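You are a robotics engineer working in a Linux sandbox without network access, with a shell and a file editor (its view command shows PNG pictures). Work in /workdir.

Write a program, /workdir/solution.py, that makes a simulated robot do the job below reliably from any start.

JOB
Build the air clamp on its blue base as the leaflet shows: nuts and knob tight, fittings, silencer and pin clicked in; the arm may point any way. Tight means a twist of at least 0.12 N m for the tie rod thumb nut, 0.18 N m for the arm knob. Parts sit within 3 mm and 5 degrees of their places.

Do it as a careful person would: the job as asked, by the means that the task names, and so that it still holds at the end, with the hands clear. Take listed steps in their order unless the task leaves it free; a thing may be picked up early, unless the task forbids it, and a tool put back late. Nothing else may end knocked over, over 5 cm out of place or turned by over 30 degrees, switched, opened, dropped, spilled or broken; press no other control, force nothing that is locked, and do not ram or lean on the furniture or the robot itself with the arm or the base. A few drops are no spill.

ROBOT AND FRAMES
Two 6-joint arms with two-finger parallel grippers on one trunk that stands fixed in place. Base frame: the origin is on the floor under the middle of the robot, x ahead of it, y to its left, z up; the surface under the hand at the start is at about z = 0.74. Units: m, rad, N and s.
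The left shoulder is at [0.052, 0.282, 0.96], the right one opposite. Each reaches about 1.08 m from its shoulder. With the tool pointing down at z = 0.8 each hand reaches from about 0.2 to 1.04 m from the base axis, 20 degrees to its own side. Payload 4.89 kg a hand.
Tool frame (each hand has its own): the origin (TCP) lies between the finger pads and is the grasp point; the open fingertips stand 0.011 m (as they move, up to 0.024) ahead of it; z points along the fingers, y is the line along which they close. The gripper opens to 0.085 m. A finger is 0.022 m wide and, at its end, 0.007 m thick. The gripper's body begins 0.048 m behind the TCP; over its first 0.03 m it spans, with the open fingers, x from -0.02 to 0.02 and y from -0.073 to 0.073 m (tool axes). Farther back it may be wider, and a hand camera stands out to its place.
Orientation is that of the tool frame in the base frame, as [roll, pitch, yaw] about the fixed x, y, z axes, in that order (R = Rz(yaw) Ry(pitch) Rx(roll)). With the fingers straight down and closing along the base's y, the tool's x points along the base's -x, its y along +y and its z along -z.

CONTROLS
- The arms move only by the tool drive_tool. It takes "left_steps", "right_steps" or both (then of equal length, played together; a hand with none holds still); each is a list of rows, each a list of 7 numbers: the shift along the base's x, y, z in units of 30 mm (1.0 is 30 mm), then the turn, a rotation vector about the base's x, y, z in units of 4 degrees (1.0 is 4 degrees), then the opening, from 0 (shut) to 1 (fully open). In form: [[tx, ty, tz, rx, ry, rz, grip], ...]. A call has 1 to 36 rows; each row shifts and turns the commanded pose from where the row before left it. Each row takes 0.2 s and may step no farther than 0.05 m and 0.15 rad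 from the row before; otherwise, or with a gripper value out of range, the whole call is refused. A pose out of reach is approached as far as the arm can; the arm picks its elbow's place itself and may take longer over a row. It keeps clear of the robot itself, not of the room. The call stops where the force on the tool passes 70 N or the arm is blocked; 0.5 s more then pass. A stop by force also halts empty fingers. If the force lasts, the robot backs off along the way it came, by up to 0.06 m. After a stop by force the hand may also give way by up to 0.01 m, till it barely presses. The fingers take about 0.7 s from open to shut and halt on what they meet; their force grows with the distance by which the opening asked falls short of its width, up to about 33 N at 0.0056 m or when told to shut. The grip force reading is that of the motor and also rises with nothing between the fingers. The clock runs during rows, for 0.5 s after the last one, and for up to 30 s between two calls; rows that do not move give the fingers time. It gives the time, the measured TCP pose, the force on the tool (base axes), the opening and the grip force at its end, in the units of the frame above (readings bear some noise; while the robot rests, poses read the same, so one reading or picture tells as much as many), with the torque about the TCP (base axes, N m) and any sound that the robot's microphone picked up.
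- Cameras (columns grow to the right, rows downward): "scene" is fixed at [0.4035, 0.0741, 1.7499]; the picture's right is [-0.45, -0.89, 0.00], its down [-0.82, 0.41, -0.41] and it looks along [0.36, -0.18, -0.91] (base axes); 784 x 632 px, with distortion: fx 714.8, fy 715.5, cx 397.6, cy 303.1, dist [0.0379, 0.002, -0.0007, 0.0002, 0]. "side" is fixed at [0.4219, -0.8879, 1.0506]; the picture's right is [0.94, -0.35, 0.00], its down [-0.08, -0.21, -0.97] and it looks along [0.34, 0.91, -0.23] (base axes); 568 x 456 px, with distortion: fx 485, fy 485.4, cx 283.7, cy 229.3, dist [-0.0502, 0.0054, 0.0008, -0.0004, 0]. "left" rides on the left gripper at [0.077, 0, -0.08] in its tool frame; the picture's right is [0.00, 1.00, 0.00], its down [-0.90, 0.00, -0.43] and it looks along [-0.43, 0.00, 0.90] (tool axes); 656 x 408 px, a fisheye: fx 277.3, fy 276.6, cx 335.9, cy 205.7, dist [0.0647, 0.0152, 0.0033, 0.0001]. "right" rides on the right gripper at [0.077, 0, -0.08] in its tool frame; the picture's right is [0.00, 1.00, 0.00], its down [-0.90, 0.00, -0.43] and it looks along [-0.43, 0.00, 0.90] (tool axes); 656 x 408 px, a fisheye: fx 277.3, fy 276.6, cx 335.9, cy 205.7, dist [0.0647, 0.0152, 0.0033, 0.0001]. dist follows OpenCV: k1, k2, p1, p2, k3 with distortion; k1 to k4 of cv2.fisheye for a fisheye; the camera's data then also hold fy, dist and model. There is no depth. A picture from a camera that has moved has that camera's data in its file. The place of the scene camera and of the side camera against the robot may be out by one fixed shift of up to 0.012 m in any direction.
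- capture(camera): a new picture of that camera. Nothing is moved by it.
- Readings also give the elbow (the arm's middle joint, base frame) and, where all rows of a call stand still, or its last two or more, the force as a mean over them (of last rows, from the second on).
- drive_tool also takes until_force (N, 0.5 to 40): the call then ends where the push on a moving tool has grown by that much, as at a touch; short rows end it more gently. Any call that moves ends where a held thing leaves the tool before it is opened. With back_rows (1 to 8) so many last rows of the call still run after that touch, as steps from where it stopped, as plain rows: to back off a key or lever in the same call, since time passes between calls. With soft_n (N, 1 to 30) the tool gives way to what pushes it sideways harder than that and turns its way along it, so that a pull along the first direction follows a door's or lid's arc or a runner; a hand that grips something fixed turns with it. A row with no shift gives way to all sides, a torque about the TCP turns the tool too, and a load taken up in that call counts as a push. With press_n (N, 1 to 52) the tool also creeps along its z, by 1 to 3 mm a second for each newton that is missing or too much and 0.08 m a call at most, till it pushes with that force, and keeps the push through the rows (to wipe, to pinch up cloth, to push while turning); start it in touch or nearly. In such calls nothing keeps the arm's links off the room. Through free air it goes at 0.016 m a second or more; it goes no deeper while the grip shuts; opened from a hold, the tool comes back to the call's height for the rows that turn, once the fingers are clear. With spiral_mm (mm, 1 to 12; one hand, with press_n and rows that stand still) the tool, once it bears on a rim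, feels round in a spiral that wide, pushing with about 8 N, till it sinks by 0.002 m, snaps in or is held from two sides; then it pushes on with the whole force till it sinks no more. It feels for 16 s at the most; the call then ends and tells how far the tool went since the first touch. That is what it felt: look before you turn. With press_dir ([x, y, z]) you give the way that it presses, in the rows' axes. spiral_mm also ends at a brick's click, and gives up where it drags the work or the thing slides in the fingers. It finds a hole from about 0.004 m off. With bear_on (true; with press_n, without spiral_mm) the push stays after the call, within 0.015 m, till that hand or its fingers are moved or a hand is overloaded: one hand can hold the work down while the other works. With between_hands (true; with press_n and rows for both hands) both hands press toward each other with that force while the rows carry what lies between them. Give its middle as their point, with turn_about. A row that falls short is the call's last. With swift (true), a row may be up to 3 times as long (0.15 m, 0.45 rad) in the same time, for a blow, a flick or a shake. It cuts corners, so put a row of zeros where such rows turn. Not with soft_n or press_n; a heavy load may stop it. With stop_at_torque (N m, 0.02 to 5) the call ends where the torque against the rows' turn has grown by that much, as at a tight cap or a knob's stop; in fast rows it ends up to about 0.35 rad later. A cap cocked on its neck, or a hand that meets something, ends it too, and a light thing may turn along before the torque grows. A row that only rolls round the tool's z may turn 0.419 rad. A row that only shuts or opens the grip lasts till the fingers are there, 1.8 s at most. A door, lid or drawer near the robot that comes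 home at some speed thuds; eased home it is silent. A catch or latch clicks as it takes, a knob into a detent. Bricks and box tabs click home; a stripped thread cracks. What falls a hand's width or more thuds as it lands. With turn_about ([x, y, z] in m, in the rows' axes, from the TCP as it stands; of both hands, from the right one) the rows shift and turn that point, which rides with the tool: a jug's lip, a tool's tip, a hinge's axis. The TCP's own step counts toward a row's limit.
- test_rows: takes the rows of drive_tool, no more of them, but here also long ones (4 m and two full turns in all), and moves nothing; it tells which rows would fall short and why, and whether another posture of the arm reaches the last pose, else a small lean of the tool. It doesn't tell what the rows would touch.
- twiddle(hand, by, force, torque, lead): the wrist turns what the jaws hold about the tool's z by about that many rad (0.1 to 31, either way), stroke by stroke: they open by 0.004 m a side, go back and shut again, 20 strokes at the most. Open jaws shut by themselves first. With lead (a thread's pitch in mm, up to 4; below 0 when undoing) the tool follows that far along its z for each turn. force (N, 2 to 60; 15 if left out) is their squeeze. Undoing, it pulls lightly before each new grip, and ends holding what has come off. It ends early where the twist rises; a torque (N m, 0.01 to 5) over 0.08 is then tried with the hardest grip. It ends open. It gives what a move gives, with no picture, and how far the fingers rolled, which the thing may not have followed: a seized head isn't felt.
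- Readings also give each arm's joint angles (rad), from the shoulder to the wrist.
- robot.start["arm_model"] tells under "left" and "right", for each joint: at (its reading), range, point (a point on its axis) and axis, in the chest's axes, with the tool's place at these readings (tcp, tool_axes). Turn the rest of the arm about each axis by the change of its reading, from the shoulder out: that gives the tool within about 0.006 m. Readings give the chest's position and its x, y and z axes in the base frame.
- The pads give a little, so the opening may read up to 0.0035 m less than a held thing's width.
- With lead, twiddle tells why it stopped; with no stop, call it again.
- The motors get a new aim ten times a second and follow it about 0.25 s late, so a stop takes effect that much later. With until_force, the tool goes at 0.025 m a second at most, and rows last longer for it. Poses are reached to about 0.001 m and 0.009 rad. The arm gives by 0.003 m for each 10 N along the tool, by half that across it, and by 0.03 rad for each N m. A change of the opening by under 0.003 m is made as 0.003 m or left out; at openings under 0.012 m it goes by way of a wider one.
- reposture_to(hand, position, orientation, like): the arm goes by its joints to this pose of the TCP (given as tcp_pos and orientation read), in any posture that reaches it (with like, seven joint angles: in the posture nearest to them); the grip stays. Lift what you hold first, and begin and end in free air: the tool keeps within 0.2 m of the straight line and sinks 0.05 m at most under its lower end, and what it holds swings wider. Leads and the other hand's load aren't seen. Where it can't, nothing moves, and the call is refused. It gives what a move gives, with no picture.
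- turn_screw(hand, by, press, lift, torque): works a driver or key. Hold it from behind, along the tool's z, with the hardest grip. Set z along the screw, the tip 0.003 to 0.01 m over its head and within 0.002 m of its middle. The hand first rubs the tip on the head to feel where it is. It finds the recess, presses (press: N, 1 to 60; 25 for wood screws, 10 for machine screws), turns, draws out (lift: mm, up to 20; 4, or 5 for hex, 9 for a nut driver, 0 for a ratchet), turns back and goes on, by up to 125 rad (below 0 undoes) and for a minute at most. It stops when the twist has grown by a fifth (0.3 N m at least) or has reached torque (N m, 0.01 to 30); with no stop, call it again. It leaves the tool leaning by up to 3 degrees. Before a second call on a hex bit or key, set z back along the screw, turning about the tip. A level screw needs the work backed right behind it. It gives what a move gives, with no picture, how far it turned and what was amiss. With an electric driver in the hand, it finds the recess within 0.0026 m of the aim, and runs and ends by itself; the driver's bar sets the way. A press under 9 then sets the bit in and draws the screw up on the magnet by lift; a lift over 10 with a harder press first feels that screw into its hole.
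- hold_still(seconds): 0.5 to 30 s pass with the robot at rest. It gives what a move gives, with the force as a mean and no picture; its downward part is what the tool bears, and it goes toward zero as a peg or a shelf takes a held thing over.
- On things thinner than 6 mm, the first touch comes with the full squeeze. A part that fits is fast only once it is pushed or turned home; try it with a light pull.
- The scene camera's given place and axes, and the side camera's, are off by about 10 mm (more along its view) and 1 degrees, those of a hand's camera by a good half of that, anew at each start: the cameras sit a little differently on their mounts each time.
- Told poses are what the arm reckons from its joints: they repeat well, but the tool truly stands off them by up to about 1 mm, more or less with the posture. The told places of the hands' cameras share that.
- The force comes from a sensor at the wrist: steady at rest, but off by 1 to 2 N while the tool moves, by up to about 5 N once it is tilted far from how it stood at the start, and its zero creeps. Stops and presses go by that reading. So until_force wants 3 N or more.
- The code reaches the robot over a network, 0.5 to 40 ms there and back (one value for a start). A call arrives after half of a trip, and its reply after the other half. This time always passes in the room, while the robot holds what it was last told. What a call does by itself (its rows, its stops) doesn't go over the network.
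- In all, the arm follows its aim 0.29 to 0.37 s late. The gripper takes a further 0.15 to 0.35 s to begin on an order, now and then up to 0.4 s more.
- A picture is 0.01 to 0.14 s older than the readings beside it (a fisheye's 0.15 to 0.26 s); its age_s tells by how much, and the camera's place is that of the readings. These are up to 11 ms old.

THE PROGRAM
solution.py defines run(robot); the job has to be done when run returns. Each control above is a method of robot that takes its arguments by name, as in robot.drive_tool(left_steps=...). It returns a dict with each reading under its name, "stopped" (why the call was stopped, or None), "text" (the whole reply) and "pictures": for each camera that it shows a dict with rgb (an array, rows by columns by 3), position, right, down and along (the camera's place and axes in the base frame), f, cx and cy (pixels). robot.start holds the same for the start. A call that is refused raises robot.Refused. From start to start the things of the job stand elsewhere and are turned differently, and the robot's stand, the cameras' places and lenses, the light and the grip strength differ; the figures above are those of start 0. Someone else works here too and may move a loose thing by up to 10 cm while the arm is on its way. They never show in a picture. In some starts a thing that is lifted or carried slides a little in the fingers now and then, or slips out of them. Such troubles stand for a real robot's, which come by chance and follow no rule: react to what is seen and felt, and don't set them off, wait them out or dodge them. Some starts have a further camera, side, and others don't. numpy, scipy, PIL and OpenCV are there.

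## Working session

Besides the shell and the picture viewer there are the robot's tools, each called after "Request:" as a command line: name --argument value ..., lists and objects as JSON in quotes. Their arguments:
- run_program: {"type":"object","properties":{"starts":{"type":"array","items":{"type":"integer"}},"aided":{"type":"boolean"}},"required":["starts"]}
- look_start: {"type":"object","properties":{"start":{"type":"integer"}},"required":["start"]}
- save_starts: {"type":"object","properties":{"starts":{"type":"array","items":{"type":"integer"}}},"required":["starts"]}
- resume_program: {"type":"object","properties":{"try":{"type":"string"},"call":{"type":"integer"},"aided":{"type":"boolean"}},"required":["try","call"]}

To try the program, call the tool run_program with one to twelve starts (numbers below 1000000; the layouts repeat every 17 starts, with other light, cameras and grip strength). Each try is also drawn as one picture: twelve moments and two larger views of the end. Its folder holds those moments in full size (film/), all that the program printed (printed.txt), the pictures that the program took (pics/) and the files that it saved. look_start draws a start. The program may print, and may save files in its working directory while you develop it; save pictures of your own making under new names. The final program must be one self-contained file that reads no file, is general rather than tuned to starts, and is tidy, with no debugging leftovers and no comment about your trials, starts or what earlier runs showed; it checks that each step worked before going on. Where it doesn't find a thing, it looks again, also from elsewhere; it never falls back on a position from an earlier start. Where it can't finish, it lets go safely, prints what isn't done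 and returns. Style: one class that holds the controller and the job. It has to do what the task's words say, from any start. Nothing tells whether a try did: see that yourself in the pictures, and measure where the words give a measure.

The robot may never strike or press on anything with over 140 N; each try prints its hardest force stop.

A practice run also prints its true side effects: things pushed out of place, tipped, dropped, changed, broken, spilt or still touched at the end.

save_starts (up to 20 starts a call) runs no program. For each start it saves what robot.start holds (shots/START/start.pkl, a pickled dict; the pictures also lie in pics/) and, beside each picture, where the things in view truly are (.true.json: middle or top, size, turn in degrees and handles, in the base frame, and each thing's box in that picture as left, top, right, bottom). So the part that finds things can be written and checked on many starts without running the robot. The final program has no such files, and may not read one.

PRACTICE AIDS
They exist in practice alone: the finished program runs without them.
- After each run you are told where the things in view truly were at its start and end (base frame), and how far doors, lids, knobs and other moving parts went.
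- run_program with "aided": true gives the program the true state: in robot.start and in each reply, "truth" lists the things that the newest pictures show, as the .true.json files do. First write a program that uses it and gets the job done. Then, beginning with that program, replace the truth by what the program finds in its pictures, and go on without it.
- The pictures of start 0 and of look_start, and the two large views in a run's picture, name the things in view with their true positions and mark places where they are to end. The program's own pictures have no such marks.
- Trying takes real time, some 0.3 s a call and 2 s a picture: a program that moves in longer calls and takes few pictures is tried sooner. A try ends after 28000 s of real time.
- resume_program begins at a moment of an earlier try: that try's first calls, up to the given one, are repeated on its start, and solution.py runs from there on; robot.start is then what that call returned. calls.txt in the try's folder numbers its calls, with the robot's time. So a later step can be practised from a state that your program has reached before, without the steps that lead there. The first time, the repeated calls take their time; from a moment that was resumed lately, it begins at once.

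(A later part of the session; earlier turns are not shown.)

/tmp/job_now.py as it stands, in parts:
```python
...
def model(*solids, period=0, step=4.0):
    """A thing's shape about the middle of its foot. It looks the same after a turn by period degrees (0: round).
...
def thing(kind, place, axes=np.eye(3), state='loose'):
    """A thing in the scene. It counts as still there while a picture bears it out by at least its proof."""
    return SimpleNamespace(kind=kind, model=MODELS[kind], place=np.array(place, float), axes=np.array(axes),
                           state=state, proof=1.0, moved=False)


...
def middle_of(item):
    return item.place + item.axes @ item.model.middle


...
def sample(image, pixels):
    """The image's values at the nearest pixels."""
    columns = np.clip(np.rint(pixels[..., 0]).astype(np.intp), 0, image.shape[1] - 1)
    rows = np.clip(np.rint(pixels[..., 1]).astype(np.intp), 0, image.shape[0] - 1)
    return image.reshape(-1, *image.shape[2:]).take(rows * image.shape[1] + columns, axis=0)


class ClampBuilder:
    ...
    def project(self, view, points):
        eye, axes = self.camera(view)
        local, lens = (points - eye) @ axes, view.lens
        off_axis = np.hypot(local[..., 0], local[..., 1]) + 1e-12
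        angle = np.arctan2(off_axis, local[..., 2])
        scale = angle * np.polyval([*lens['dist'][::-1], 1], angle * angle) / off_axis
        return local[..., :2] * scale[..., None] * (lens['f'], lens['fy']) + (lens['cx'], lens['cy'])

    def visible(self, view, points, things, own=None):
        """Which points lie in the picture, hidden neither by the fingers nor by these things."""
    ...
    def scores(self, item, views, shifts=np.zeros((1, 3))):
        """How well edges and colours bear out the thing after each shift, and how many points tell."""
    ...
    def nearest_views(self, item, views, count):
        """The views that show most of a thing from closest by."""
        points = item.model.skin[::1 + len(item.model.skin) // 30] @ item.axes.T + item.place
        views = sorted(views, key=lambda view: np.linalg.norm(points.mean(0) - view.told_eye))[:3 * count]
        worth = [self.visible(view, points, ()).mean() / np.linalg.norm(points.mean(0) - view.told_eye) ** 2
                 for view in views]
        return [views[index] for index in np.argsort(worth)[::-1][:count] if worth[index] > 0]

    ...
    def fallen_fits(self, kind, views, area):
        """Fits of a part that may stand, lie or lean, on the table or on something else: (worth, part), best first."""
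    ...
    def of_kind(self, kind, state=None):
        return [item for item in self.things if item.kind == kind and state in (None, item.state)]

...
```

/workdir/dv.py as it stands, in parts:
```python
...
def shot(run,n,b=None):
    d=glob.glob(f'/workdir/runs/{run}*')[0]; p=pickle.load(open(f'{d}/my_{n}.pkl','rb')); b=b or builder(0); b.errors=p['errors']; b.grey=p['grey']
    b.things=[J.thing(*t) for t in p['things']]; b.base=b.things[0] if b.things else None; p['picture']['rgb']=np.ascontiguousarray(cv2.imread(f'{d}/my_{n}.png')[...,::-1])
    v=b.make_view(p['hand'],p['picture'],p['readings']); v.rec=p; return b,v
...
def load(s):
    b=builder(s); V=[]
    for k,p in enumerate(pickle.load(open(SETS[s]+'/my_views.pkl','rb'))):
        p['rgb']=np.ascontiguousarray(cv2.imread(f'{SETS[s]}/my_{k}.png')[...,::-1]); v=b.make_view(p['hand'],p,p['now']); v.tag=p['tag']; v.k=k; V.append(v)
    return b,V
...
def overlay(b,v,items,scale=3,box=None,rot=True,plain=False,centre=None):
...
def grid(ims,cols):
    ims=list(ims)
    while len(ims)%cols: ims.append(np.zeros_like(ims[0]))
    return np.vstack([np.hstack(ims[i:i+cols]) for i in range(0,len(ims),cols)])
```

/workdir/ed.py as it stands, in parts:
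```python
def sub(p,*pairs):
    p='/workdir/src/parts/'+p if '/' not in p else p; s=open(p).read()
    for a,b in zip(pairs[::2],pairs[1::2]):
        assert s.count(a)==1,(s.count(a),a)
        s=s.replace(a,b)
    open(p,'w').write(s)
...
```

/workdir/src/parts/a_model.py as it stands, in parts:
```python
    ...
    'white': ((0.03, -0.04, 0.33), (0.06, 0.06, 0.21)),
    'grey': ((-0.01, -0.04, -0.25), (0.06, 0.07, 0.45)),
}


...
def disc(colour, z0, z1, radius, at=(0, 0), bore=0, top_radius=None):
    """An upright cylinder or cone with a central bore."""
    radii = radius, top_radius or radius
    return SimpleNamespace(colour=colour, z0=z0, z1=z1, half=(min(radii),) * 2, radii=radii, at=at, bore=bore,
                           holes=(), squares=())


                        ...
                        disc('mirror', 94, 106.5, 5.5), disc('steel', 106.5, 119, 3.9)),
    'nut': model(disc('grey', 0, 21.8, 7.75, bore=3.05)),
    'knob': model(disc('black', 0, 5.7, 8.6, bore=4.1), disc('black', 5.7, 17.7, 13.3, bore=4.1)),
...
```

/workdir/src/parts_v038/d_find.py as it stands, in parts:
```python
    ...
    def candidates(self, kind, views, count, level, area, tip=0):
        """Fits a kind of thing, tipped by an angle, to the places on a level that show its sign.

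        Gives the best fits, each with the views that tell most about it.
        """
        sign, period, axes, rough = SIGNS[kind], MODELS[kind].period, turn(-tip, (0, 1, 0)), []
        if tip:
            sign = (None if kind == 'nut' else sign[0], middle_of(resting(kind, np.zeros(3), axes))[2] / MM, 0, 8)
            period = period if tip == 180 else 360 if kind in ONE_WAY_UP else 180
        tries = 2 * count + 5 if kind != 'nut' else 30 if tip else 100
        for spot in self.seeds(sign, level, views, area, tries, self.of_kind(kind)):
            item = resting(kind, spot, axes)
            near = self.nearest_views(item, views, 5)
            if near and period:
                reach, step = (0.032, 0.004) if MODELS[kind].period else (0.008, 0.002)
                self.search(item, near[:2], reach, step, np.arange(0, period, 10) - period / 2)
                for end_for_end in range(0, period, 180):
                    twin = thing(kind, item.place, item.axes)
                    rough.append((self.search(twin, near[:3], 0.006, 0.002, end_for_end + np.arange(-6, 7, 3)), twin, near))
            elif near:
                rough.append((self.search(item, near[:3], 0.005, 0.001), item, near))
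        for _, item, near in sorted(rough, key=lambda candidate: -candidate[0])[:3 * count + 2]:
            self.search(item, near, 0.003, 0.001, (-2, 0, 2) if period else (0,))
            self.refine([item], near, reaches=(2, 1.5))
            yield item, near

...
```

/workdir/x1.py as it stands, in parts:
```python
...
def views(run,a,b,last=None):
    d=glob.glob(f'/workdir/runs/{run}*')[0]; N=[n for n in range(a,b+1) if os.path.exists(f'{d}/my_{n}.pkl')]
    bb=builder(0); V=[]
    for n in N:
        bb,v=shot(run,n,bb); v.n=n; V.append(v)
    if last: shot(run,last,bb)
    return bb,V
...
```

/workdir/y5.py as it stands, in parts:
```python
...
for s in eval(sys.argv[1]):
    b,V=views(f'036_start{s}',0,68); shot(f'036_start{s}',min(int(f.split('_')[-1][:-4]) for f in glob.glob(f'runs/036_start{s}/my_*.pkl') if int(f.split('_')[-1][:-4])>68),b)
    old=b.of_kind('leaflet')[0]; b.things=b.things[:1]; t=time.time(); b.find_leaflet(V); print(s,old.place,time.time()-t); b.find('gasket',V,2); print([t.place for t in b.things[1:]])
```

```bash
cd /workdir; cat src/dev_tail.py; cat mk.py; cat lg.sh; cat ed.py; cat dv.py; cat x1.py; cat x2.py; cat z1.py
```

```text
# ======================================================================= development harness
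import pickle as _pk, time as _tm, traceback as _tb, os as _os, resource as _rs
np.set_printoptions(precision=3, suppress=True, linewidth=400)


NAMES = {'nut': 'tie rod thumb nut', 'gasket': 'cylinder gasket', 'buffer ring': 'buffer ring', 'barrel': 'cylinder barrel', 'piston rod': 'piston rod', 'piston ring': 'piston ring',
         'head': 'cylinder head', 'bush': 'rod bush', 'wiper': 'rod wiper', 'arm': 'clamp arm', 'knob': 'arm knob', 'pin': 'pressure pin', 'fitting': 'air fitting', 'silencer': 'silencer'}


DROP_W = {'nut': 0.6, 'gasket': 0.7, 'buffer ring': 0.6}


class Spy:
    def __init__(s, robot, log, n=0):
        s.r, s.n, s.log, s.start, s.Refused, s.truth, s.t = robot, n, log, robot.start, robot.Refused, None, 0

    def __getattr__(s, name):
        f = getattr(s.r, name)

        def call(**kw):
            s.n += 1
            r = f(**kw)
            s.t = r.get('time', s.t)
            if name == 'capture':
                s.truth = r.get('truth')
            if r.get('stopped') and 'changed by as much' not in r['stopped'] or r.get('heard'):
                s.log('CALL', name, (r.get('stopped') or '')[:120], r.get('heard'))
            return r
        return call


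class Dev(ClampBuilder):
    def __init__(s, robot):
        s.file, s.t0 = open('log.txt', 'w'), _tm.time()
        super().__init__(Spy(robot, s.note))
        s.rng = np.random.default_rng(int(robot.start['pictures']['left']['rgb'].sum()) + SEED)
        if RESUME:
            state = _pk.load(open(RESUME, 'rb'))
            s.robot.n = state.pop('n')
            vars(s).update(state)
            for item in s.things + s.lost:
                item.model = MODELS[item.kind]
                item.proof, item.moved = getattr(item, 'proof', 1.0), False

    def prepare(s):
        if not RESUME:
            super().prepare()

    def note(s, *words):
        if words[0] == 'aim' and not VERBOSE:
            return
        if words[0] == 'route' and words[1] == 0:
            return
        text = ' '.join(f'{w:.2f}' if isinstance(w, float) else str(w).replace('\n', '') for w in words)
        print(f'[{s.robot.n} {s.robot.t:.0f}s r{_tm.time() - s.t0:.0f}]', text.replace('np.float64', '').replace('array', ''), file=s.file, flush=True)
        if words[0] in ('TROUBLE', 'fallen_'):
            print(s.done, s.robot.n, text[:100])

    def mark(s):
        s.note('=== STEP', s.done, STEPS[s.done].kind, 'MB', _rs.getrusage(0).ru_maxrss // 1024)
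        slim = lambda items: [SimpleNamespace(**{**vars(i), 'model': None}) for i in items]
        things = slim(s.things)
        _pk.dump(dict(n=s.robot.n, asked=s.asked, errors=s.errors, grey=s.grey, things=things, lost=slim(s.lost), base=things[0],
                      at_work=s.at_work, aims=s.aims, done=s.done), open(f'state{s.done}.pkl', 'wb'))
        if s.done == STOP_AT:
            raise SystemExit

    def look(s, hand):
        picture = s.robot.capture(camera=hand)['pictures'][hand]
        n = s.robot.n
        cv2.imwrite(f'my_{n}.png', picture['rgb'][..., ::-1])
        _pk.dump(dict(hand=hand, picture={k: v for k, v in picture.items() if k != 'rgb'}, truth=s.robot.truth, errors=s.errors, grey=s.grey,
                      readings={k: v for k, v in s.readings.items() if k.startswith(hand)}, done=s.done,
                      held=s.held and next(i for i, t in enumerate(s.things) if t is s.held.item),
                      things=[(t.kind, t.place, t.axes, t.state) for t in s.things]), open(f'my_{n}.pkl', 'wb'))
        return s.make_view(hand, picture, s.readings)

    def insert(s, step, target, plan):
        s.drop_now = s.rng.random() < DROPS * (1 if len(s.tried) == 1 else 0.15) * DROP_W.get(step.kind, 1)
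        return super().insert(step, target, plan)

    def follow(s, hand, stations, opening=None):
        if getattr(s, 'drop_now', False) and s.held:
            s.drop_now, poses = False, []
            for start, end in zip(stations, stations[1:]):
                poses += [drawn_in(hand, pose) for pose in between(start, end, 0.03, 7, eased=True)]
            k = int(s.rng.integers(3, max(4, min(16, len(poses) - 2))))
            s.note('FORCED DROP', s.held.item.kind, k, len(poses))
            s.drive(hand, poses[:k - 2])
            s.asked[hand] = s.held.width + 0.008
            s.drive(hand, poses[k - 2:k + 2], rest=1)
            s.set_fingers(hand, 0)
        super().follow(hand, stations, opening)

    def true_of(s, item):
        T = [t for t in s.robot.truth or [] if t['name'] == NAMES.get(item.kind)]
        if T:
            t = min(T, key=lambda t: np.linalg.norm(np.array(t['centre']) - item.place))
            return (np.r_[t['centre'][:2], t['foot_top_z'][0]] - item.place) * 1000, t.get('yaw'), t.get('tilt')

    def lose(s, item):
        s.robot.capture(camera='scene')
        s.note('LOST', item.kind, item.place, [(t['centre'], t.get('yaw'), t.get('tilt')) for t in s.robot.truth or [] if t['name'] == NAMES.get(item.kind)])
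        super().lose(item)

    def study(s, item, view):
        s.note('truth-est', s.true_of(item))



def run(robot):
    dev = Dev(robot)
    try:
        dev.build()
    except SystemExit:
        print('stopped at', STOP_AT)
    except Exception:
        print(_tb.format_exc()[-900:])
        dev.note(_tb.format_exc())
    print('calls', dev.robot.n, 'real', round(_tm.time() - dev.t0), 'cpu', round(_tm.process_time()))
import sys,glob,re,pickle
src=''.join(open(f).read() for f in sorted(glob.glob('/workdir/src/parts/*.py')))
a=dict(x.split('=') for x in sys.argv[1:] if '=' in x)
if 'final' in sys.argv:
    out=''.join(l for l in src.splitlines(True) if not re.match(r'\s*self\.(note|study|mark)\(',l))
else:
    res=a.get('resume') and '/workdir/runs/'+a['resume'].split(':')[0]+'/state'+a['resume'].split(':')[1]+'.pkl'
    if res: print('call',pickle.load(open(res,'rb'))['n'])
    out=src+f"\n\nRESUME = {res!r}\nSTOP_AT = {a.get('stop',99)}\nVERBOSE = {a.get('v',0)}\nDROPS = {a.get('drops',0)}\nSEED = {a.get('seed',0)}\n"+open('/workdir/src/dev_tail.py').read()
compile(out,'s','exec'); open('/workdir/solution.py','w').write(out); print(len(out.splitlines()),'lines')
# usage: lg.sh run from to [filter-out regex]
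awk -F'[][ ]' -v a=$2 -v b=$3 '$2>=a && $2<=b' runs/$1/log.txt | grep -v "] aim\|${4:-zzzz}" | sed -e "s/'hold': namespace([^)]*), //; s/ r[0-9]*\]/]/; s/  */ /g; s/'cost': (\([0-9.]\{3\}\)[0-9]*)/\1/" | cut -c1-${W:-170}
def sub(p,*pairs):
    p='/workdir/src/parts/'+p if '/' not in p else p; s=open(p).read()
    for a,b in zip(pairs[::2],pairs[1::2]):
        assert s.count(a)==1,(s.count(a),a)
        s=s.replace(a,b)
    open(p,'w').write(s)
def swap(p,start,end,new):
    p='/workdir/src/parts/'+p if '/' not in p else p; s=open(p).read()
    assert s.count(start)==1,(s.count(start),start)
    i=s.index(start); j=s.index(end,i+len(start)) if end else len(s)
    open(p,'w').write(s[:i]+new+s[j:])
import numpy as np, cv2, pickle, glob, sys, time, types, importlib.util
np.set_printoptions(precision=2, suppress=True, linewidth=200)
def source(): return ''.join(open(f).read() for f in sorted(glob.glob('/workdir/src/parts/*.py')))
open('/tmp/job_now.py','w').write(source())
sp=importlib.util.spec_from_file_location('job','/tmp/job_now.py'); J=importlib.util.module_from_spec(sp); sp.loader.exec_module(J)
from t1 import truth
SETS={0:'runs/027_start0',**{i:f'runs/028_start{i}' for i in (1,2,3,4,5,6,10,14)}}
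NAMES={'tie rod thumb nut':'nut','cylinder gasket':'gasket','buffer ring':'buffer ring','cylinder barrel':'barrel','piston rod':'piston rod','piston ring':'piston ring','cylinder head':'head','rod bush':'bush','rod wiper':'wiper','clamp arm':'arm','arm knob':'knob'}
J.ClampBuilder.note=lambda s,*w: VERB and print(*w)
VERB=[]
def shot(run,n,b=None):
    d=glob.glob(f'/workdir/runs/{run}*')[0]; p=pickle.load(open(f'{d}/my_{n}.pkl','rb')); b=b or builder(0); b.errors=p['errors']; b.grey=p['grey']
    b.things=[J.thing(*t) for t in p['things']]; b.base=b.things[0] if b.things else None; p['picture']['rgb']=np.ascontiguousarray(cv2.imread(f'{d}/my_{n}.png')[...,::-1])
    v=b.make_view(p['hand'],p['picture'],p['readings']); v.rec=p; return b,v
def builder(s=0):
    return J.ClampBuilder(types.SimpleNamespace(start=pickle.load(open(f'shots/{s%17}/start.pkl','rb'))))
def load(s):
    b=builder(s); V=[]
    for k,p in enumerate(pickle.load(open(SETS[s]+'/my_views.pkl','rb'))):
        p['rgb']=np.ascontiguousarray(cv2.imread(f'{SETS[s]}/my_{k}.png')[...,::-1]); v=b.make_view(p['hand'],p,p['now']); v.tag=p['tag']; v.k=k; V.append(v)
    return b,V
def true_thing(t):
    k=NAMES[t['name']]; yaw=t['yaw']-(90 if k in('gasket','barrel','head') else 0); R=J.turn(yaw)
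    p=np.r_[t['centre'][:2],t['foot_top_z'][0]]
    return J.thing(k,p,R)
def overlay(b,v,items,scale=3,box=None,rot=True,plain=False,centre=None):
    im=cv2.resize(np.clip((v.lens['rgb']*128./v.grey)[...,::-1],0,255).astype(np.uint8),None,fx=scale,fy=scale,interpolation=cv2.INTER_CUBIC); U=[]
    for it in items:
        P,u,n=b.seen_edges(v,it); U.append(u)
        if not plain:
            for q in (u+.5)*scale-.5: cv2.circle(im,(int(q[0]*16),int(q[1]*16)),14,(255,0,255),-1,cv2.LINE_AA,4)
    if box:
        it=items[0]; c=b.project(v,it.place+it.axes[:,2]*it.model.height/2 if centre is None else centre)*scale
        x=int(np.clip(c[0]-box[0]/2,0,im.shape[1]-box[0])); y=int(np.clip(c[1]-box[1]/2,0,im.shape[0]-box[1])); im=im[y:y+box[1],x:x+box[0]]
    return np.ascontiguousarray(im[::-1,::-1] if rot else im)
def grid(ims,cols):
    ims=list(ims)
    while len(ims)%cols: ims.append(np.zeros_like(ims[0]))
    return np.vstack([np.hstack(ims[i:i+cols]) for i in range(0,len(ims),cols)])
from dv import *
import os
def views(run,a,b,last=None):
    d=glob.glob(f'/workdir/runs/{run}*')[0]; N=[n for n in range(a,b+1) if os.path.exists(f'{d}/my_{n}.pkl')]
    bb=builder(0); V=[]
    for n in N:
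        bb,v=shot(run,n,bb); v.n=n; V.append(v)
    if last: shot(run,last,bb)
    return bb,V
if __name__=='__main__':
    VERB.append(1)
    b,V=views('035_start15',0,68,103 if os.path.exists('runs/035_start15/my_103.pkl') else 104)
    print(len(V),[t.kind for t in b.things])
    print(b.seeds(J.SIGNS['arm'],J.TABLE,V,J.WORK_AREA,7))
    b.find('arm',V)
    it=J.thing('arm',[.638,-.194,.74],J.turn(-105)); near=b.nearest_views(it,V,5)
    for k in (0,180):
        it=J.thing('arm',[.638,-.194,.74],J.turn(-105+k)); b.refine([it],near); print(b.borne_out(it,near),b.scores(it,near),it.place)
    cv2.imwrite('v/a.png',grid([overlay(b,v,[it],2,(400,300)) for v in near],3))
from dv import *
def state(run,k):
    d=glob.glob(f'/workdir/runs/{run}*')[0]; b=builder(0); st=pickle.load(open(f'{d}/state{k}.pkl','rb')); vars(b).update(st)
    for t in b.things+b.lost: t.model=J.MODELS[t.kind]; t.moved=False
    return b
if __name__=='__main__':
    b=state('032_start8',14); arm=b.of_kind('arm')[0]; print(arm.place,J.heading(arm))
    for t in b.things:
        if t is not arm and np.linalg.norm(t.place[:2]-arm.place[:2])<.2: print(t.kind,t.place*1000,J.heading(t))
    for hand in J.SIDE:
      for hold in J.GRIPS['arm']:
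        for tilt in (0,20,-20):
            for c,p in b.grip_poses(hand,arm,hold,tilt,.015): print(hand,hold.yaw,tilt,p,b.clearance(hand,p,hold.width+.013,b.obstacles())*1000)
    print(b.plan(arm))
"""collect events: (run, kind, view numbers, spot)"""
import glob,re,pickle,os,numpy as np
from dv import NAMES
EV=[]
for d in sorted(glob.glob('runs/03[6-9]_start*')):
    last=0; spot=None; first=False
    for l in open(d+'/log.txt'):
        m=re.match(r'\[(\d+) .*?\] LOST (.*?) \[(.*?)\]',l)
        if m: last=int(m[1]); spot=np.array(m[3].split(),float); first=True; continue
        m=re.match(r'\[(\d+) .*?\] fallen (.*?) \[',l)
        if m and spot is not None:
            n=int(m[1]); N=[k for k in range(last+1,n+1) if os.path.exists(f'{d}/my_{k}.pkl')]; last=n
            if N and (first or len(N)>5):
                recs=[pickle.load(open(f'{d}/my_{k}.pkl','rb')) for k in N]
                T={tuple(t['centre']):t for r in recs for t in r['truth'] or [] if NAMES.get(t['name'],t['name'].replace('pressure ',''))==m[2]}
                known=[t[1] for t in recs[-1]['things'] if t[0]==m[2]]
                T=[t for c,t in T.items() if all(np.linalg.norm(np.array(c[:2])-k[:2])>.016 or abs(c[2]-k[2])>.03 for k in known)]
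                EV.append(dict(run=os.path.basename(d),kind=m[2],N=N,spot=spot,truth=[(t['centre'],t.get('tilt')) for t in T],sweep=len(N)>5))
            first=False
pickle.dump(EV,open('events.pkl','wb'))
import collections
print(len(EV),collections.Counter((e['kind'],e['sweep']) for e in EV))
for i,e in enumerate(EV):
    if e['kind'] in('nut','pin','fitting','silencer','piston rod') : print(i,e['run'],e['kind'],e['N'][0],len(e['N']),e['truth'][:2])
```

```bash
cd /workdir; nproc; free -g | head -2; grep -h "gripped barrel" runs/03[6-9]*/log.txt | awk '{print $6,$7}' | sort | uniq -c | sort -k3,3 -k2,2n | tail -30; grep -h "STEP 19" runs/039*/log.txt | head -5; python - <<'E'
import pickle,collections
EV=pickle.load(open('events.pkl','rb'))
print(collections.Counter((e['kind'],e['sweep'],len(e['truth'])) for e in EV))
E
```

```text
2
               total        used        free      shared  buff/cache   available
Mem:               3           0           3           0           0           3
      1 30.70 29.40
      1 30.80 29.40
      1 31.20 29.40
      3 31.40 29.40
      4 31.70 29.40
     11 53.90 54.00
     18 54.00 54.00
      6 54.10 54.00
[729 1700s r2557] === STEP 19 pin MB 338
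[881 1999s r2864] === STEP 19 pin MB 338
[781 1875s r2778] === STEP 19 pin MB 330
[1056 2617s r3374] === STEP 19 pin MB 340
[772 1802s r2637] === STEP 19 pin MB 334
Counter({('nut', False, 1): 39, ('piston rod', True, 1): 22, ('buffer ring', False, 1): 20, ('barrel', False, 1): 14, ('head', False, 1): 8, ('nut', True, 1): 8, ('gasket', False, 1): 7, ('piston ring', False, 1): 6, ('pin', False, 0): 6, ('knob', False, 1): 5, ('fitting', False, 0): 5, ('wiper', False, 1): 4, ('silencer', False, 0): 4, ('piston rod', False, 1): 3, ('arm', False, 1): 3, ('bush', False, 1): 3, ('fitting', True, 0): 2, ('nut', False, 2): 2, ('pin', False, 1): 1, ('silencer', True, 0): 1})
```

```bash
cd /workdir; cp -r src/parts src/parts_v039; cat > z2.py <<'E'
"""benchmark of fallen_fits: python z2.py kinds [indices]"""
from dv import *
import x1,os
EV=pickle.load(open('events.pkl','rb'))
cache={}
def load_event(e):
    d='runs/'+e['run']; b,V=x1.views(e['run'],e['N'][0],e['N'][-1])
    if hasattr(b,'remember_table'):
        if e['run'] not in cache:
            cache.clear()
            N=sorted(int(f.split('_')[-1][:-4]) for f in glob.glob(d+'/my_*.pkl'))
            k=next(n for n in N if len(pickle.load(open(f'{d}/my_{n}.pkl','rb'))['things'])>5)
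            b0,V0=x1.views(e['run'],0,k-1); shot(e['run'],k,b0); b0.remember_table(V0); cache[e['run']]=b0.bare
        b.bare=cache[e['run']]
    return b,V
def area_of(e): return J.WORK_AREA if e['sweep'] else e['spot'][:2]+np.array([[-.16],[.16]])
if __name__=='__main__':
    kinds=sys.argv[1].split(','); idx=eval(sys.argv[2]) if len(sys.argv)>2 else range(len(EV))
    for i in idx:
        e=EV[i]
        if e['kind'] not in kinds and kinds!=['all'] or 32<=i<=57: continue
        b,V=load_event(e); t=time.time(); fits=b.fallen_fits(e['kind'],V,area_of(e)); t=time.time()-t
        T=[np.array(c) for c,_ in e['truth']]; ok=lambda it: any(np.linalg.norm((J.middle_of(it)-c)[:2])<(.012 if e['kind']!='piston rod' else .05) for c in T)
        inarea=[bool(((c[:2]>area_of(e)[0])&(c[:2]<area_of(e)[1])).all() and c[2]>.73) for c in T]
        tw=max([w for w,it in fits if ok(it)],default=0); F=[(round(w,2),(J.middle_of(it)*1000).round().astype(int).tolist(),round(np.degrees(np.arccos(it.axes[2,2].clip(-1,1))))) for w,it in fits if not ok(it)]
        print(i,e['run'][2:].replace('_start','s'),e['kind'],'S'*e['sweep'],f'{t:.0f}s',f'true {tw:.2f}',[((np.array(c)*1000).round().astype(int).tolist(),tl) for c,tl in e['truth']] if tw<.9 else '','' if any(inarea) else 'OUT','false',F[:2] if not T or F and F[0][0]>.6 else '',flush=True)
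E
(python z2.py nut "range(0,110)" > /tmp/b0a.txt 2>&1 &  python z2.py nut "range(110,163)" > /tmp/b0b.txt 2>&1; wait); cat /tmp/b0a.txt /tmp/b0b.txt
```

```text
3 6s12 nut  19s true 1.20   false 
5 6s13 nut  21s true 1.73   false 
8 6s9 nut  17s true 2.09   false [(0.74, [707, -4, 746], 92), (0.62, [796, -23, 755], 89)]
17 7s12 nut  16s true 2.30   false [(0.68, [787, -150, 759], 3), (0.38, [873, -56, 852], 3)]
18 7s12 nut  17s true 1.23   false 
19 7s14 nut  19s true 1.80   false [(1.47, [675, -240, 759], 90), (np.float64(0.78), [726, -241, 748], 90)]
22 7s18 nut  18s true 2.42   false [(0.64, [594, -492, 748], 90)]
25 8s11 nut  20s true 2.06   false [(0.94, [541, -239, 748], 90)]
26 8s21 nut  14s true 1.42   false [(0.65, [706, -101, 765], 2), (0.55, [811, -333, 756], 99)]
27 8s23 nut  11s true 1.97   false [(np.float64(0.63), [1054, -338, 748], 90), (0.47, [862, -270, 748], 90)]
29 8s25 nut  16s true 1.72   false 
62 9s32 nut  16s true 2.46   false 
77 9s34 nut  15s true 2.29   false 
78 9s34 nut  16s true 0.57 [([869, -150, 747], 90)]  false 
86 9s35 nut  13s true 1.90   false [(1.79, [902, -192, 761], 3), (0.86, [679, -81, 759], 89)]
87 9s35 nut  14s true 0.00 [([838, -268, 747], 90)] OUT false 
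88 9s35 nut S 18s true 0.00 [([838, -268, 747], 90)]  false [(1.58, [580, -209, 748], 90), (1.57, [1067, -569, 748], 90)]
89 9s35 nut  13s true 0.00 [([838, -268, 747], 90)] OUT false [(0.97, [710, -314, 778], 96), (0.71, [590, -325, 748], 90)]
90 9s35 nut  13s true 0.78 [([838, -268, 747], 90)]  false [(1.27, [696, -177, 773], 93), (1.23, [570, -262, 748], 90)]
91 9s35 nut  14s true 1.20   false [(1.3, [659, -84, 765], 91), (1.27, [568, -140, 748], 90)]
92 9s35 nut  12s true 0.99   false [(1.39, [726, -190, 783], 92), (1.13, [695, -211, 773], 97)]
93 9s35 nut  15s true 0.79 [([838, -268, 747], 90)]  false [(1.14, [656, -76, 765], 89)]
103 9s36 nut  14s true 0.00 [([730, -332, 781], 0)]  false [(0.9, [637, -170, 764], 92)]
104 9s36 nut S 16s true 0.00 [([730, -332, 781], 0)]  false [(1.22, [580, 73, 748], 90), (1.2, [1070, 479, 748], 90)]
105 9s36 nut  13s true 1.56   false [(1.09, [486, -172, 749], 90), (0.7, [784, -62, 758], 95)]
106 9s36 nut  10s true 0.00 [([730, -332, 781], 0)] OUT false 
107 9s36 nut S 17s true 0.00 [([730, -332, 781], 0)]  false [(1.93, [582, 213, 754], 18), (1.2, [1118, 502, 748], 90)]
108 9s36 nut  12s true 0.00 [([730, -332, 781], 0)] OUT false [(0.79, [591, 42, 748], 90), (0.66, [592, 67, 753], 104)]
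109 9s36 nut  16s true 0.00 [([730, -332, 781], 0)] OUT false [(1.0, [593, 136, 748], 90), (0.81, [595, -141, 748], 90)]
110 9s36 nut  19s true 0.00 [([730, -332, 781], 0)] OUT false [(1.04, [593, 329, 748], 90), (0.8, [594, 159, 748], 98)]
111 9s36 nut  17s true 0.00 [([730, -332, 781], 0)] OUT false [(0.87, [592, 222, 753], 102), (0.66, [591, 270, 748], 90)]
112 9s36 nut  17s true 0.00 [([730, -332, 781], 0)] OUT false [(1.03, [595, 296, 748], 90), (1.0, [595, 246, 748], 90)]
116 9s37 nut  17s true 0.94   false [(1.49, [720, -170, 778], 90), (0.43, [745, -200, 776], 8)]
117 9s37 nut  16s true 0.00 [([756, -322, 747], 90)] OUT false [(0.69, [746, -297, 781], 95), (0.49, [596, -315, 748], 90)]
124 9s38 nut  17s true 1.26   false [(np.float64(0.83), [817, -329, 756], 1), (0.8, [739, -65, 763], 5)]
125 9s38 nut  21s true 0.00 [([644, -50, 751], 0)] OUT false 
126 9s38 nut S 23s true 2.34   false [(0.93, [580, 80, 748], 90), (0.82, [580, -71, 748], 90)]
127 9s38 nut  13s true 0.00 [([391, -39, 7], 90)] OUT false 
128 9s38 nut S 18s true 0.00 [([391, -39, 7], 90)] OUT false [(0.93, [580, 83, 750], 90), (0.49, [1031, 528, 748], 90)]
129 9s38 nut  13s true 1.16   false 
130 9s38 nut  11s true 0.00 [([391, -39, 7], 90)] OUT false [(1.08, [1145, 523, 752], 74), (0.96, [1117, 530, 748], 90)]
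131 9s38 nut  11s true 0.00 [([391, -39, 7], 90)] OUT false [(0.93, [1121, 529, 748], 90), (0.52, [1172, 527, 748], 90)]
132 9s38 nut  10s true 0.00 [([391, -39, 7], 90)] OUT false [(0.91, [1122, 529, 748], 90)]
133 9s38 nut S 18s true 0.00 [([391, -39, 7], 90)] OUT false [(1.05, [580, 80, 748], 90), (0.83, [580, -72, 748], 90)]
134 9s38 nut S 19s true 0.00 [([391, -39, 7], 90)] OUT false [(0.75, [945, 245, 748], 90), (0.6, [869, -6, 786], 2)]
135 9s38 nut  13s true 0.00 [([391, -39, 7], 90)] OUT false [(0.76, [1063, 76, 783], 87), (0.69, [1063, 164, 769], 83)]
136 9s38 nut S 18s true 0.00 [([391, -39, 7], 90)] OUT false [(0.92, [580, 82, 748], 90), (0.89, [579, -64, 748], 90)]
137 9s38 nut  12s true 0.00 [([391, -39, 7], 90)] OUT false [(0.98, [1117, 529, 748], 90), (0.52, [1158, 528, 748], 90)]
151 9s40 nut  15s true 2.47   false [(1.16, [982, -78, 765], 80), (1.0, [703, -339, 747], 86)]
```

```bash
cd /workdir; cat > z3.py <<'E'
from z2 import *
import z2
ims=[]
for i,which in eval(sys.argv[1]):
    e=EV[i]; b,V=load_event(e); fits=b.fallen_fits(e['kind'],V,area_of(e)); T=[np.array(c) for c,_ in e['truth']]
    ok=lambda it: any(np.linalg.norm((J.middle_of(it)-c)[:2])<.012 for c in T)
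    L=[(w,it) for w,it in fits if ok(it)==(which=='t')]
    w,it=L[0] if L else (0,J.thing(e['kind'],T[0]-[0,0,.011]))
    near=b.nearest_views(it,V,3)
    print(i,which,round(w,2),J.middle_of(it)*1000,[np.round(np.r_[b.scores(it,[v])[0],b.scores(it,[v])[1],b.scores(it,[v])[2]],2).tolist() for v in near])
    row=[overlay(b,v,[it],4,(200,200),plain=p) for v in near for p in (True,False)]
    ims+=row+[np.zeros_like(row[0])]*(6-len(row))
cv2.imwrite('v/a.png',grid(ims,6))
E
python z3.py "[(78,'t'),(90,'t'),(116,'t'),(116,'f'),(86,'f'),(19,'f'),(103,'t')]"
```

```text
78 t 0.57 [ 859.96  -147.304  750.9  ] [[0.28, 0.83, 55.0], [0.0, 0.0, 0.0], [0.18, 0.77, 55.0]]
90 t 0.78 [ 838.768 -266.824  747.75 ] [[0.31, 0.79, 53.0], [0.16, 0.79, 54.0], [0.41, 0.74, 53.0]]
116 t 0.94 [ 745.873 -324.84   747.75 ] [[0.36, 0.67, 50.0], [0.41, 0.7, 51.0], [0.3, 0.72, 44.0]]
116 f 1.49 [ 720.31  -169.698  777.969] [[0.61, 0.53, 50.0]]
86 f 1.79 [ 901.692 -191.743  761.013] [[0.64, 0.82, 53.0]]
19 f 1.47 [ 674.712 -240.329  758.96 ] [[0.56, 0.75, 53.0]]
103 t 0 [ 730.  -332.   780.9] [[0.66, 0.23, 28.0], [0.57, 0.26, 42.0], [0.68, 0.39, 42.0]]
```

View /workdir/v/a.png

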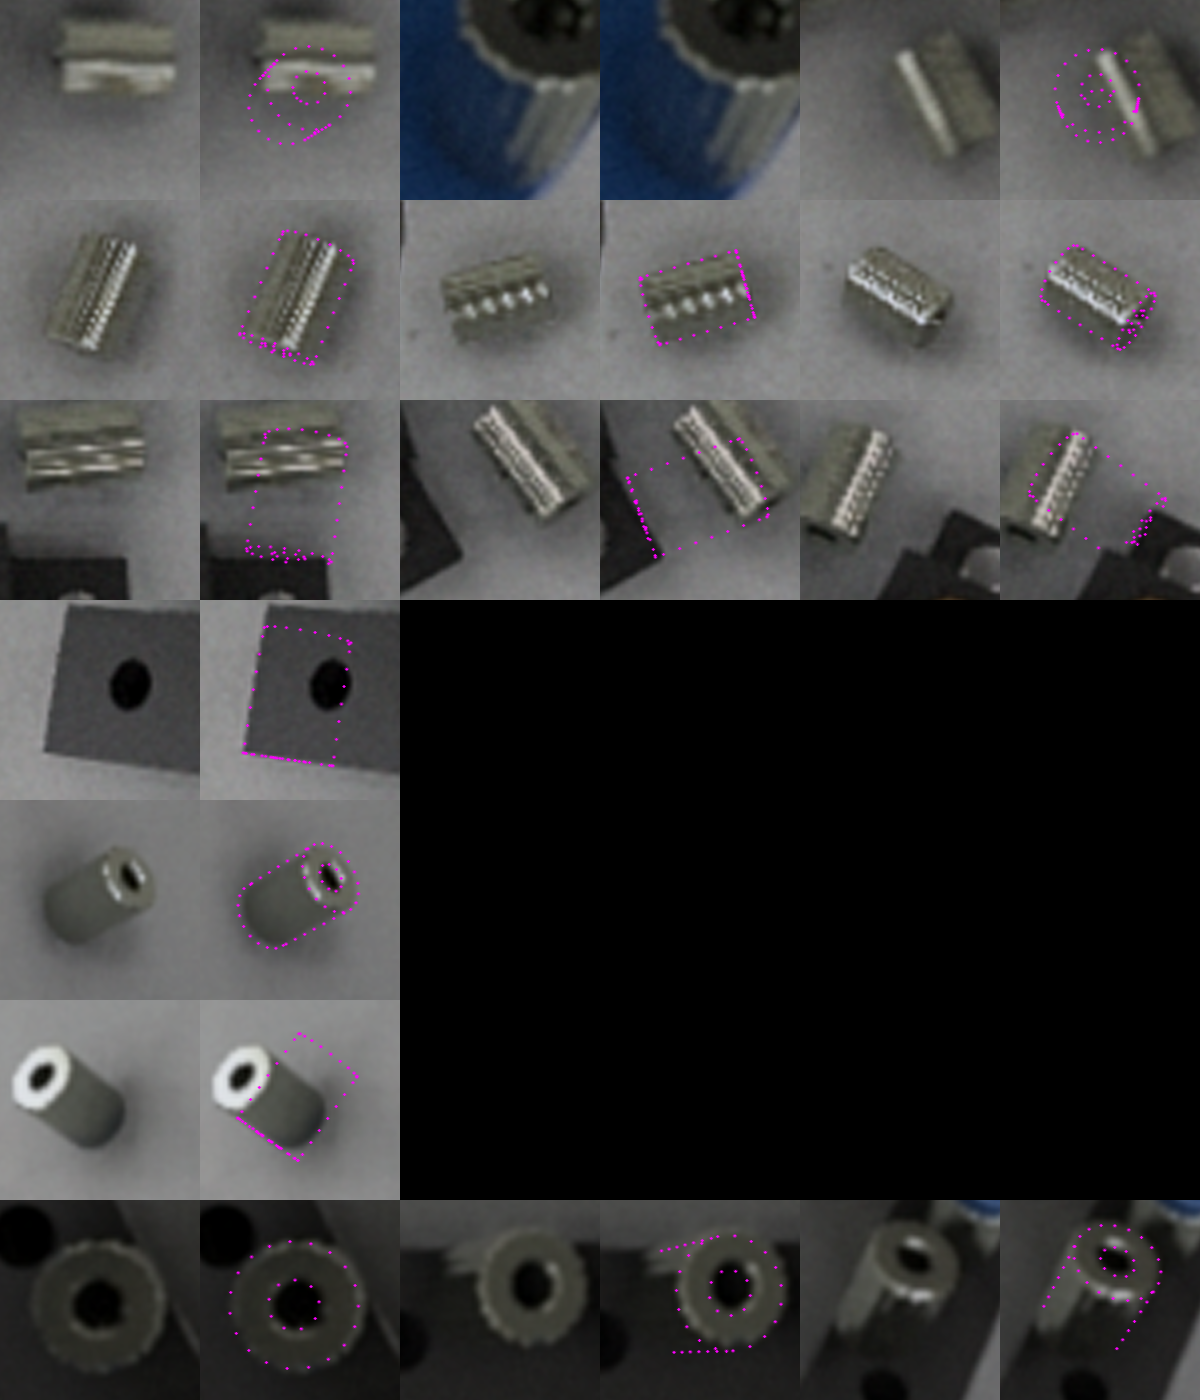

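```bash
cd /workdir; cat > z4.py <<'E'
from z2 import *
import random
random.seed(1)
def tones_of(b,v,it):
    skin=it.model.skin@it.axes.T+it.place; s=b.visible(v,skin,[t for t in b.things if t.kind!='nut'],it)
    return J.sample(v.tones,b.project(v,skin[s])).astype(float)
q=lambda T:' '.join('%5.2f %5.2f %5.2f |'%tuple(np.percentile(T[:,k],(15,50,85))) for k in range(3))
for d in sorted(glob.glob('runs/03[89]_start*')):
    run=os.path.basename(d); N=sorted(int(f.split('_')[-1][:-4]) for f in glob.glob(d+'/my_*.pkl'))
    k=next(n for n in N if len(pickle.load(open(f'{d}/my_{n}.pkl','rb'))['things'])>5)
    b,V=x1.views(run,0,k-1); shot(run,k,b)
    T=np.vstack([tones_of(b,v,it) for it in b.of_kind('nut') for v in b.nearest_views(it,V,4)])
    B=np.vstack([tones_of(b,v,it) for it in b.of_kind('barrel') for v in b.nearest_views(it,V,4)])
    print(run[2:].replace('_start','s'),'nut',q(T),' barrel',q(B))
for i,e in enumerate(EV):
    if e['kind']=='nut' and e['truth'] and e['truth'][0][1]==90 and e['truth'][0][0][2]>.73 and not e['sweep']:
        b,V=load_event(e); c=np.array(e['truth'][0][0]); P=c+np.random.default_rng(0).uniform(-.004,.004,(60,3))
        T=[J.sample(v.tones,b.project(v,P[b.visible(v,P,b.things)])).astype(float) for v in V]; T=np.vstack(T)
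        if len(T)>50: print(i,e['run'][2:],'lying',q(T))
E
python z4.py
```

```text
8s11 nut -0.02 -0.01  0.00 | -0.08 -0.04 -0.02 | -0.63 -0.45 -0.25 |  barrel -0.02 -0.01 -0.00 | -0.02 -0.01 -0.00 | -0.53 -0.15  0.13 |
8s21 nut -0.01 -0.00  0.02 | -0.09 -0.05 -0.02 | -0.59 -0.42 -0.25 |  barrel -0.02 -0.01 -0.01 | -0.04 -0.02 -0.01 | -0.28 -0.11  0.08 |
8s22 nut -0.02 -0.01 -0.00 | -0.09 -0.05 -0.02 | -0.62 -0.47 -0.28 |  barrel -0.02 -0.02 -0.01 | -0.04 -0.02 -0.01 | -0.38 -0.26 -0.10 |
8s23 nut -0.01 -0.01  0.00 | -0.09 -0.06 -0.03 | -0.55 -0.39 -0.22 |  barrel -0.01 -0.01  0.02 | -0.01 -0.01  0.03 | -0.48 -0.16  0.25 |
8s24 nut -0.02 -0.01  0.00 | -0.09 -0.06 -0.03 | -0.56 -0.39 -0.21 |  barrel -0.02 -0.00  0.01 | -0.05 -0.01  0.01 | -0.32 -0.14  0.00 |
8s25 nut -0.02 -0.01  0.00 | -0.10 -0.06 -0.03 | -0.64 -0.42 -0.23 |  barrel -0.01 -0.01  0.00 | -0.04 -0.02 -0.01 | -0.32 -0.04  0.13 |
8s26 nut -0.02 -0.01  0.00 | -0.09 -0.06 -0.02 | -0.59 -0.41 -0.22 |  barrel -0.01 -0.01  0.00 | -0.02 -0.00  0.01 | -0.49  0.01  0.42 |
8s27 nut -0.02 -0.01 -0.00 | -0.09 -0.05 -0.02 | -0.57 -0.40 -0.21 |  barrel -0.02 -0.01  0.00 | -0.03 -0.02 -0.00 | -0.47 -0.14  0.14 |
8s28 nut -0.01 -0.01  0.00 | -0.08 -0.05 -0.02 | -0.62 -0.46 -0.26 |  barrel -0.02 -0.01 -0.00 | -0.02 -0.01  0.00 | -0.39 -0.11  0.14 |
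8s29 nut -0.02 -0.01  0.00 | -0.09 -0.05 -0.02 | -0.56 -0.36 -0.19 |  barrel -0.02 -0.01 -0.00 | -0.04 -0.03 -0.01 | -0.43 -0.12  0.24 |
8s30 nut -0.02 -0.01  0.00 | -0.09 -0.05 -0.02 | -0.55 -0.37 -0.15 |  barrel -0.01 -0.00  0.02 | -0.04 -0.02  0.01 | -0.33 -0.09  0.18 |
8s31 nut -0.01 -0.00  0.01 | -0.09 -0.04 -0.01 | -0.58 -0.39 -0.17 |  barrel -0.02 -0.01 -0.00 | -0.05 -0.02 -0.00 | -0.28 -0.15 -0.02 |
9s32 nut -0.02 -0.01 -0.00 | -0.09 -0.06 -0.03 | -0.54 -0.38 -0.20 |  barrel -0.02 -0.01  0.00 | -0.03 -0.01 -0.00 | -0.39 -0.13  0.10 |
9s33 nut -0.01 -0.00  0.01 | -0.09 -0.05 -0.03 | -0.61 -0.45 -0.26 |  barrel -0.02 -0.01  0.00 | -0.02 -0.00  0.02 | -0.42 -0.02  0.44 |
9s34 nut -0.01 -0.01  0.01 | -0.08 -0.04 -0.02 | -0.55 -0.41 -0.25 |  barrel -0.02 -0.01 -0.00 | -0.04 -0.03 -0.00 | -0.35 -0.17  0.04 |
9s35 nut -0.01 -0.00  0.01 | -0.10 -0.06 -0.03 | -0.63 -0.46 -0.30 |  barrel -0.02 -0.01 -0.00 | -0.04 -0.02 -0.00 | -0.29 -0.15  0.02 |
9s36 nut -0.02 -0.01  0.00 | -0.09 -0.05 -0.02 | -0.66 -0.47 -0.27 |  barrel -0.02 -0.01 -0.01 | -0.03 -0.02 -0.01 | -0.46 -0.27 -0.09 |
9s37 nut -0.03 -0.01  0.00 | -0.09 -0.05 -0.02 | -0.57 -0.39 -0.22 |  barrel -0.02 -0.01 -0.00 | -0.03 -0.02 -0.00 | -0.51 -0.17  0.12 |
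9s38 nut -0.01 -0.00  0.01 | -0.10 -0.05 -0.02 | -0.60 -0.42 -0.24 |  barrel -0.02 -0.01 -0.00 | -0.04 -0.03 -0.01 | -0.31 -0.12  0.07 |
9s39 nut -0.02 -0.01 -0.00 | -0.10 -0.07 -0.04 | -0.63 -0.48 -0.31 |  barrel -0.02 -0.02 -0.01 | -0.04 -0.03 -0.02 | -0.42 -0.29 -0.14 |
9s40 nut -0.02 -0.01 -0.00 | -0.08 -0.06 -0.03 | -0.55 -0.39 -0.20 |  barrel -0.02 -0.01  0.01 | -0.02 -0.01  0.00 | -0.42 -0.09  0.14 |
9s41 nut -0.02 -0.01  0.00 | -0.09 -0.05 -0.03 | -0.53 -0.37 -0.21 |  barrel -0.02 -0.01  0.00 | -0.04 -0.02 -0.00 | -0.34 -0.18 -0.04 |
3 6_start12 lying -0.01 -0.00  0.00 | -0.12 -0.10 -0.06 | -0.55 -0.46 -0.13 |
18 7_start12 lying -0.03 -0.01  0.01 | -0.10 -0.07 -0.04 | -0.48 -0.34 -0.19 |
26 8_start21 lying -0.01 -0.01  0.00 | -0.11 -0.08 -0.04 | -0.52 -0.29 -0.04 |
78 9_start34 lying -0.01  0.00  0.01 | -0.13 -0.12 -0.08 | -0.48 -0.37 -0.03 |
87 9_start35 lying -0.02 -0.01 -0.00 | -0.10 -0.06 -0.04 | -0.43 -0.25 -0.17 |
89 9_start35 lying -0.01 -0.01  0.00 | -0.07 -0.06 -0.04 | -0.42 -0.15 -0.03 |
90 9_start35 lying -0.02 -0.01  0.01 | -0.12 -0.08 -0.03 | -0.42 -0.20  0.10 |
91 9_start35 lying -0.02 -0.01  0.00 | -0.08 -0.05 -0.01 | -0.32 -0.15  0.02 |
92 9_start35 lying -0.02 -0.01  0.00 | -0.11 -0.07 -0.02 | -0.42 -0.17  0.09 |
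93 9_start35 lying -0.01 -0.00  0.01 | -0.09 -0.05 -0.03 | -0.32 -0.18  0.01 |
116 9_start37 lying -0.01  0.00  0.02 | -0.12 -0.10 -0.05 | -0.44 -0.28  0.03 |
117 9_start37 lying -0.01  0.01  0.02 | -0.10 -0.05 -0.02 | -0.49 -0.14  0.08 |
124 9_start38 lying -0.01 -0.01 -0.00 | -0.10 -0.07 -0.02 | -0.24 -0.12  0.06 |
129 9_start38 lying -0.01  0.00  0.01 | -0.13 -0.09 -0.06 | -0.39 -0.25 -0.12 |
```

```bash
cd /workdir; python - <<'E'
from ed import *
sub('a_model.py',"""    'grey': ((-0.01, -0.04, -0.25), (0.06, 0.07, 0.45)),
""","""    'grey': ((-0.01, -0.04, -0.25), (0.06, 0.07, 0.45)),
    'olive': ((-0.01, -0.08, -0.45), (0.035, 0.045, 0.55)),
""","'nut': model(disc('grey',","'nut': model(disc('olive',")
sub('d_find.py',"sign = (None if kind == 'nut' else sign[0],","sign = ('olive' if kind == 'nut' else sign[0],")
E
(python z2.py nut "range(0,104)" > /tmp/b0a.txt 2>&1 &  python z2.py nut "list(range(104,128))+[129,151]" > /tmp/b0b.txt 2>&1; wait); cat /tmp/b0a.txt /tmp/b0b.txt | sed 's/np.float64//g'
```

```text
3 6s12 nut  12s true 0.93   false 
5 6s13 nut  18s true 1.64   false [(0.92, [1043, 48, 763], 93), (0.73, [1060, 158, 779], 88)]
8 6s9 nut  14s true 1.99   false [(0.66, [895, -22, 754], 90)]
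17 7s12 nut  12s true 2.11   false [(0.65, [789, -153, 756], 3), (0.37, [916, 162, 751], 0)]
18 7s12 nut  13s true 1.34   false [(0.75, [896, -110, 852], 91), (0.54, [876, -49, 771], 90)]
19 7s14 nut  12s true 1.72   false [(1.69, [673, -244, 768], 4), (0.35, [739, -304, 786], 4)]
22 7s18 nut  13s true 2.21   false [(0.97, [525, -275, 748], 90), (0.75, [575, -201, 748], 90)]
25 8s11 nut  15s true 1.87   false [(0.8, [558, -225, 748], 90), (0.47, [579, -187, 748], 90)]
26 8s21 nut  16s true 1.39   false 
27 8s23 nut  10s true 1.88   false 
29 8s25 nut  19s true 1.67   false [(0.78, [1056, -99, 758], 88), (0.41, [1049, 69, 785], 5)]
62 9s32 nut  21s true 2.32   false 
77 9s34 nut  18s true 2.14   false [(1.31, [897, -121, 762], 93), (0.69, [794, -123, 758], 87)]
78 9s34 nut  18s true 0.68 [([869, -150, 747], 90)]  false 
86 9s35 nut  13s true 1.73   false [(0.9, [749, -192, 777], 92), (0.87, [901, -187, 759], 91)]
87 9s35 nut  14s true 0.00 [([838, -268, 747], 90)] OUT false [(0.85, [750, -151, 761], 90), ((0.47), [727, -134, 748], 90)]
88 9s35 nut S 17s true 0.00 [([838, -268, 747], 90)]  false [(1.5, [1070, -569, 748], 90), (1.38, [579, 238, 748], 90)]
89 9s35 nut  10s true 0.00 [([838, -268, 747], 90)] OUT false 
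90 9s35 nut  9s true 0.79 [([838, -268, 747], 90)]  false [(0.79, [719, -166, 774], 93), ((0.6), [708, -400, 772], 0)]
91 9s35 nut  10s true 1.24   false [(1.01, [885, -18, 763], 87), (0.57, [663, -90, 770], 3)]
92 9s35 nut  10s true 0.98   false [((0.83), [717, -188, 776], 97), (0.72, [579, -246, 748], 90)]
93 9s35 nut  11s true 1.65   false [(1.14, [883, -17, 763], 88), ((0.53), [720, -139, 751], 0)]
103 9s36 nut  12s true 0.00 [([730, -332, 781], 0)]  false [(1.61, [896, -409, 764], 5), (0.7, [749, -371, 773], 95)]
104 9s36 nut S 25s true 0.00 [([730, -332, 781], 0)]  false [(1.37, [1112, 503, 750], 87), (1.06, [579, -224, 748], 90)]
105 9s36 nut  15s true 1.52   false [(0.78, [575, -47, 748], 90), (0.63, [793, -57, 756], 94)]
106 9s36 nut  10s true 0.00 [([730, -332, 781], 0)] OUT false [(0.67, [1093, 509, 748], 90), (0.51, [1046, 499, 748], 90)]
107 9s36 nut S 21s true 0.00 [([730, -332, 781], 0)]  false [(1.01, [1109, 503, 748], 90), (0.99, [580, 212, 748], 90)]
108 9s36 nut  7s true 0.00 [([730, -332, 781], 0)] OUT false 
109 9s36 nut  7s true 0.00 [([730, -332, 781], 0)] OUT false 
110 9s36 nut  9s true 0.00 [([730, -332, 781], 0)] OUT false [(0.69, [591, 309, 748], 90), (0.64, [595, 17, 748], 90)]
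111 9s36 nut  11s true 0.00 [([730, -332, 781], 0)] OUT false [(0.83, [736, 494, 748], 90), (0.63, [588, 233, 748], 90)]
112 9s36 nut  9s true 0.00 [([730, -332, 781], 0)] OUT false [(0.74, [591, 362, 748], 90), (0.67, [594, 42, 748], 90)]
116 9s37 nut  15s true 1.04   false 
117 9s37 nut  14s true 1.35  OUT false [(1.18, [881, -21, 765], 88), (0.75, [571, -118, 748], 90)]
124 9s38 nut  26s true 1.15   false [(0.68, [739, -65, 763], 5), (0.62, [797, -123, 759], 99)]
125 9s38 nut  21s true 0.00 [([644, -50, 751], 0)] OUT false 
126 9s38 nut S 21s true 2.34   false [(1.31, [1118, 25, 853], 91), (0.86, [1119, 102, 851], 95)]
127 9s38 nut  13s true 0.00 [([391, -39, 7], 90)] OUT false [(0.85, [643, -194, 757], 94), (0.62, [794, -114, 755], 91)]
129 9s38 nut  12s true 0.94   false 
151 9s40 nut  14s true 2.31   false [(1.19, [989, -188, 761], 89), ((0.89), [999, -127, 785], 86)]
```

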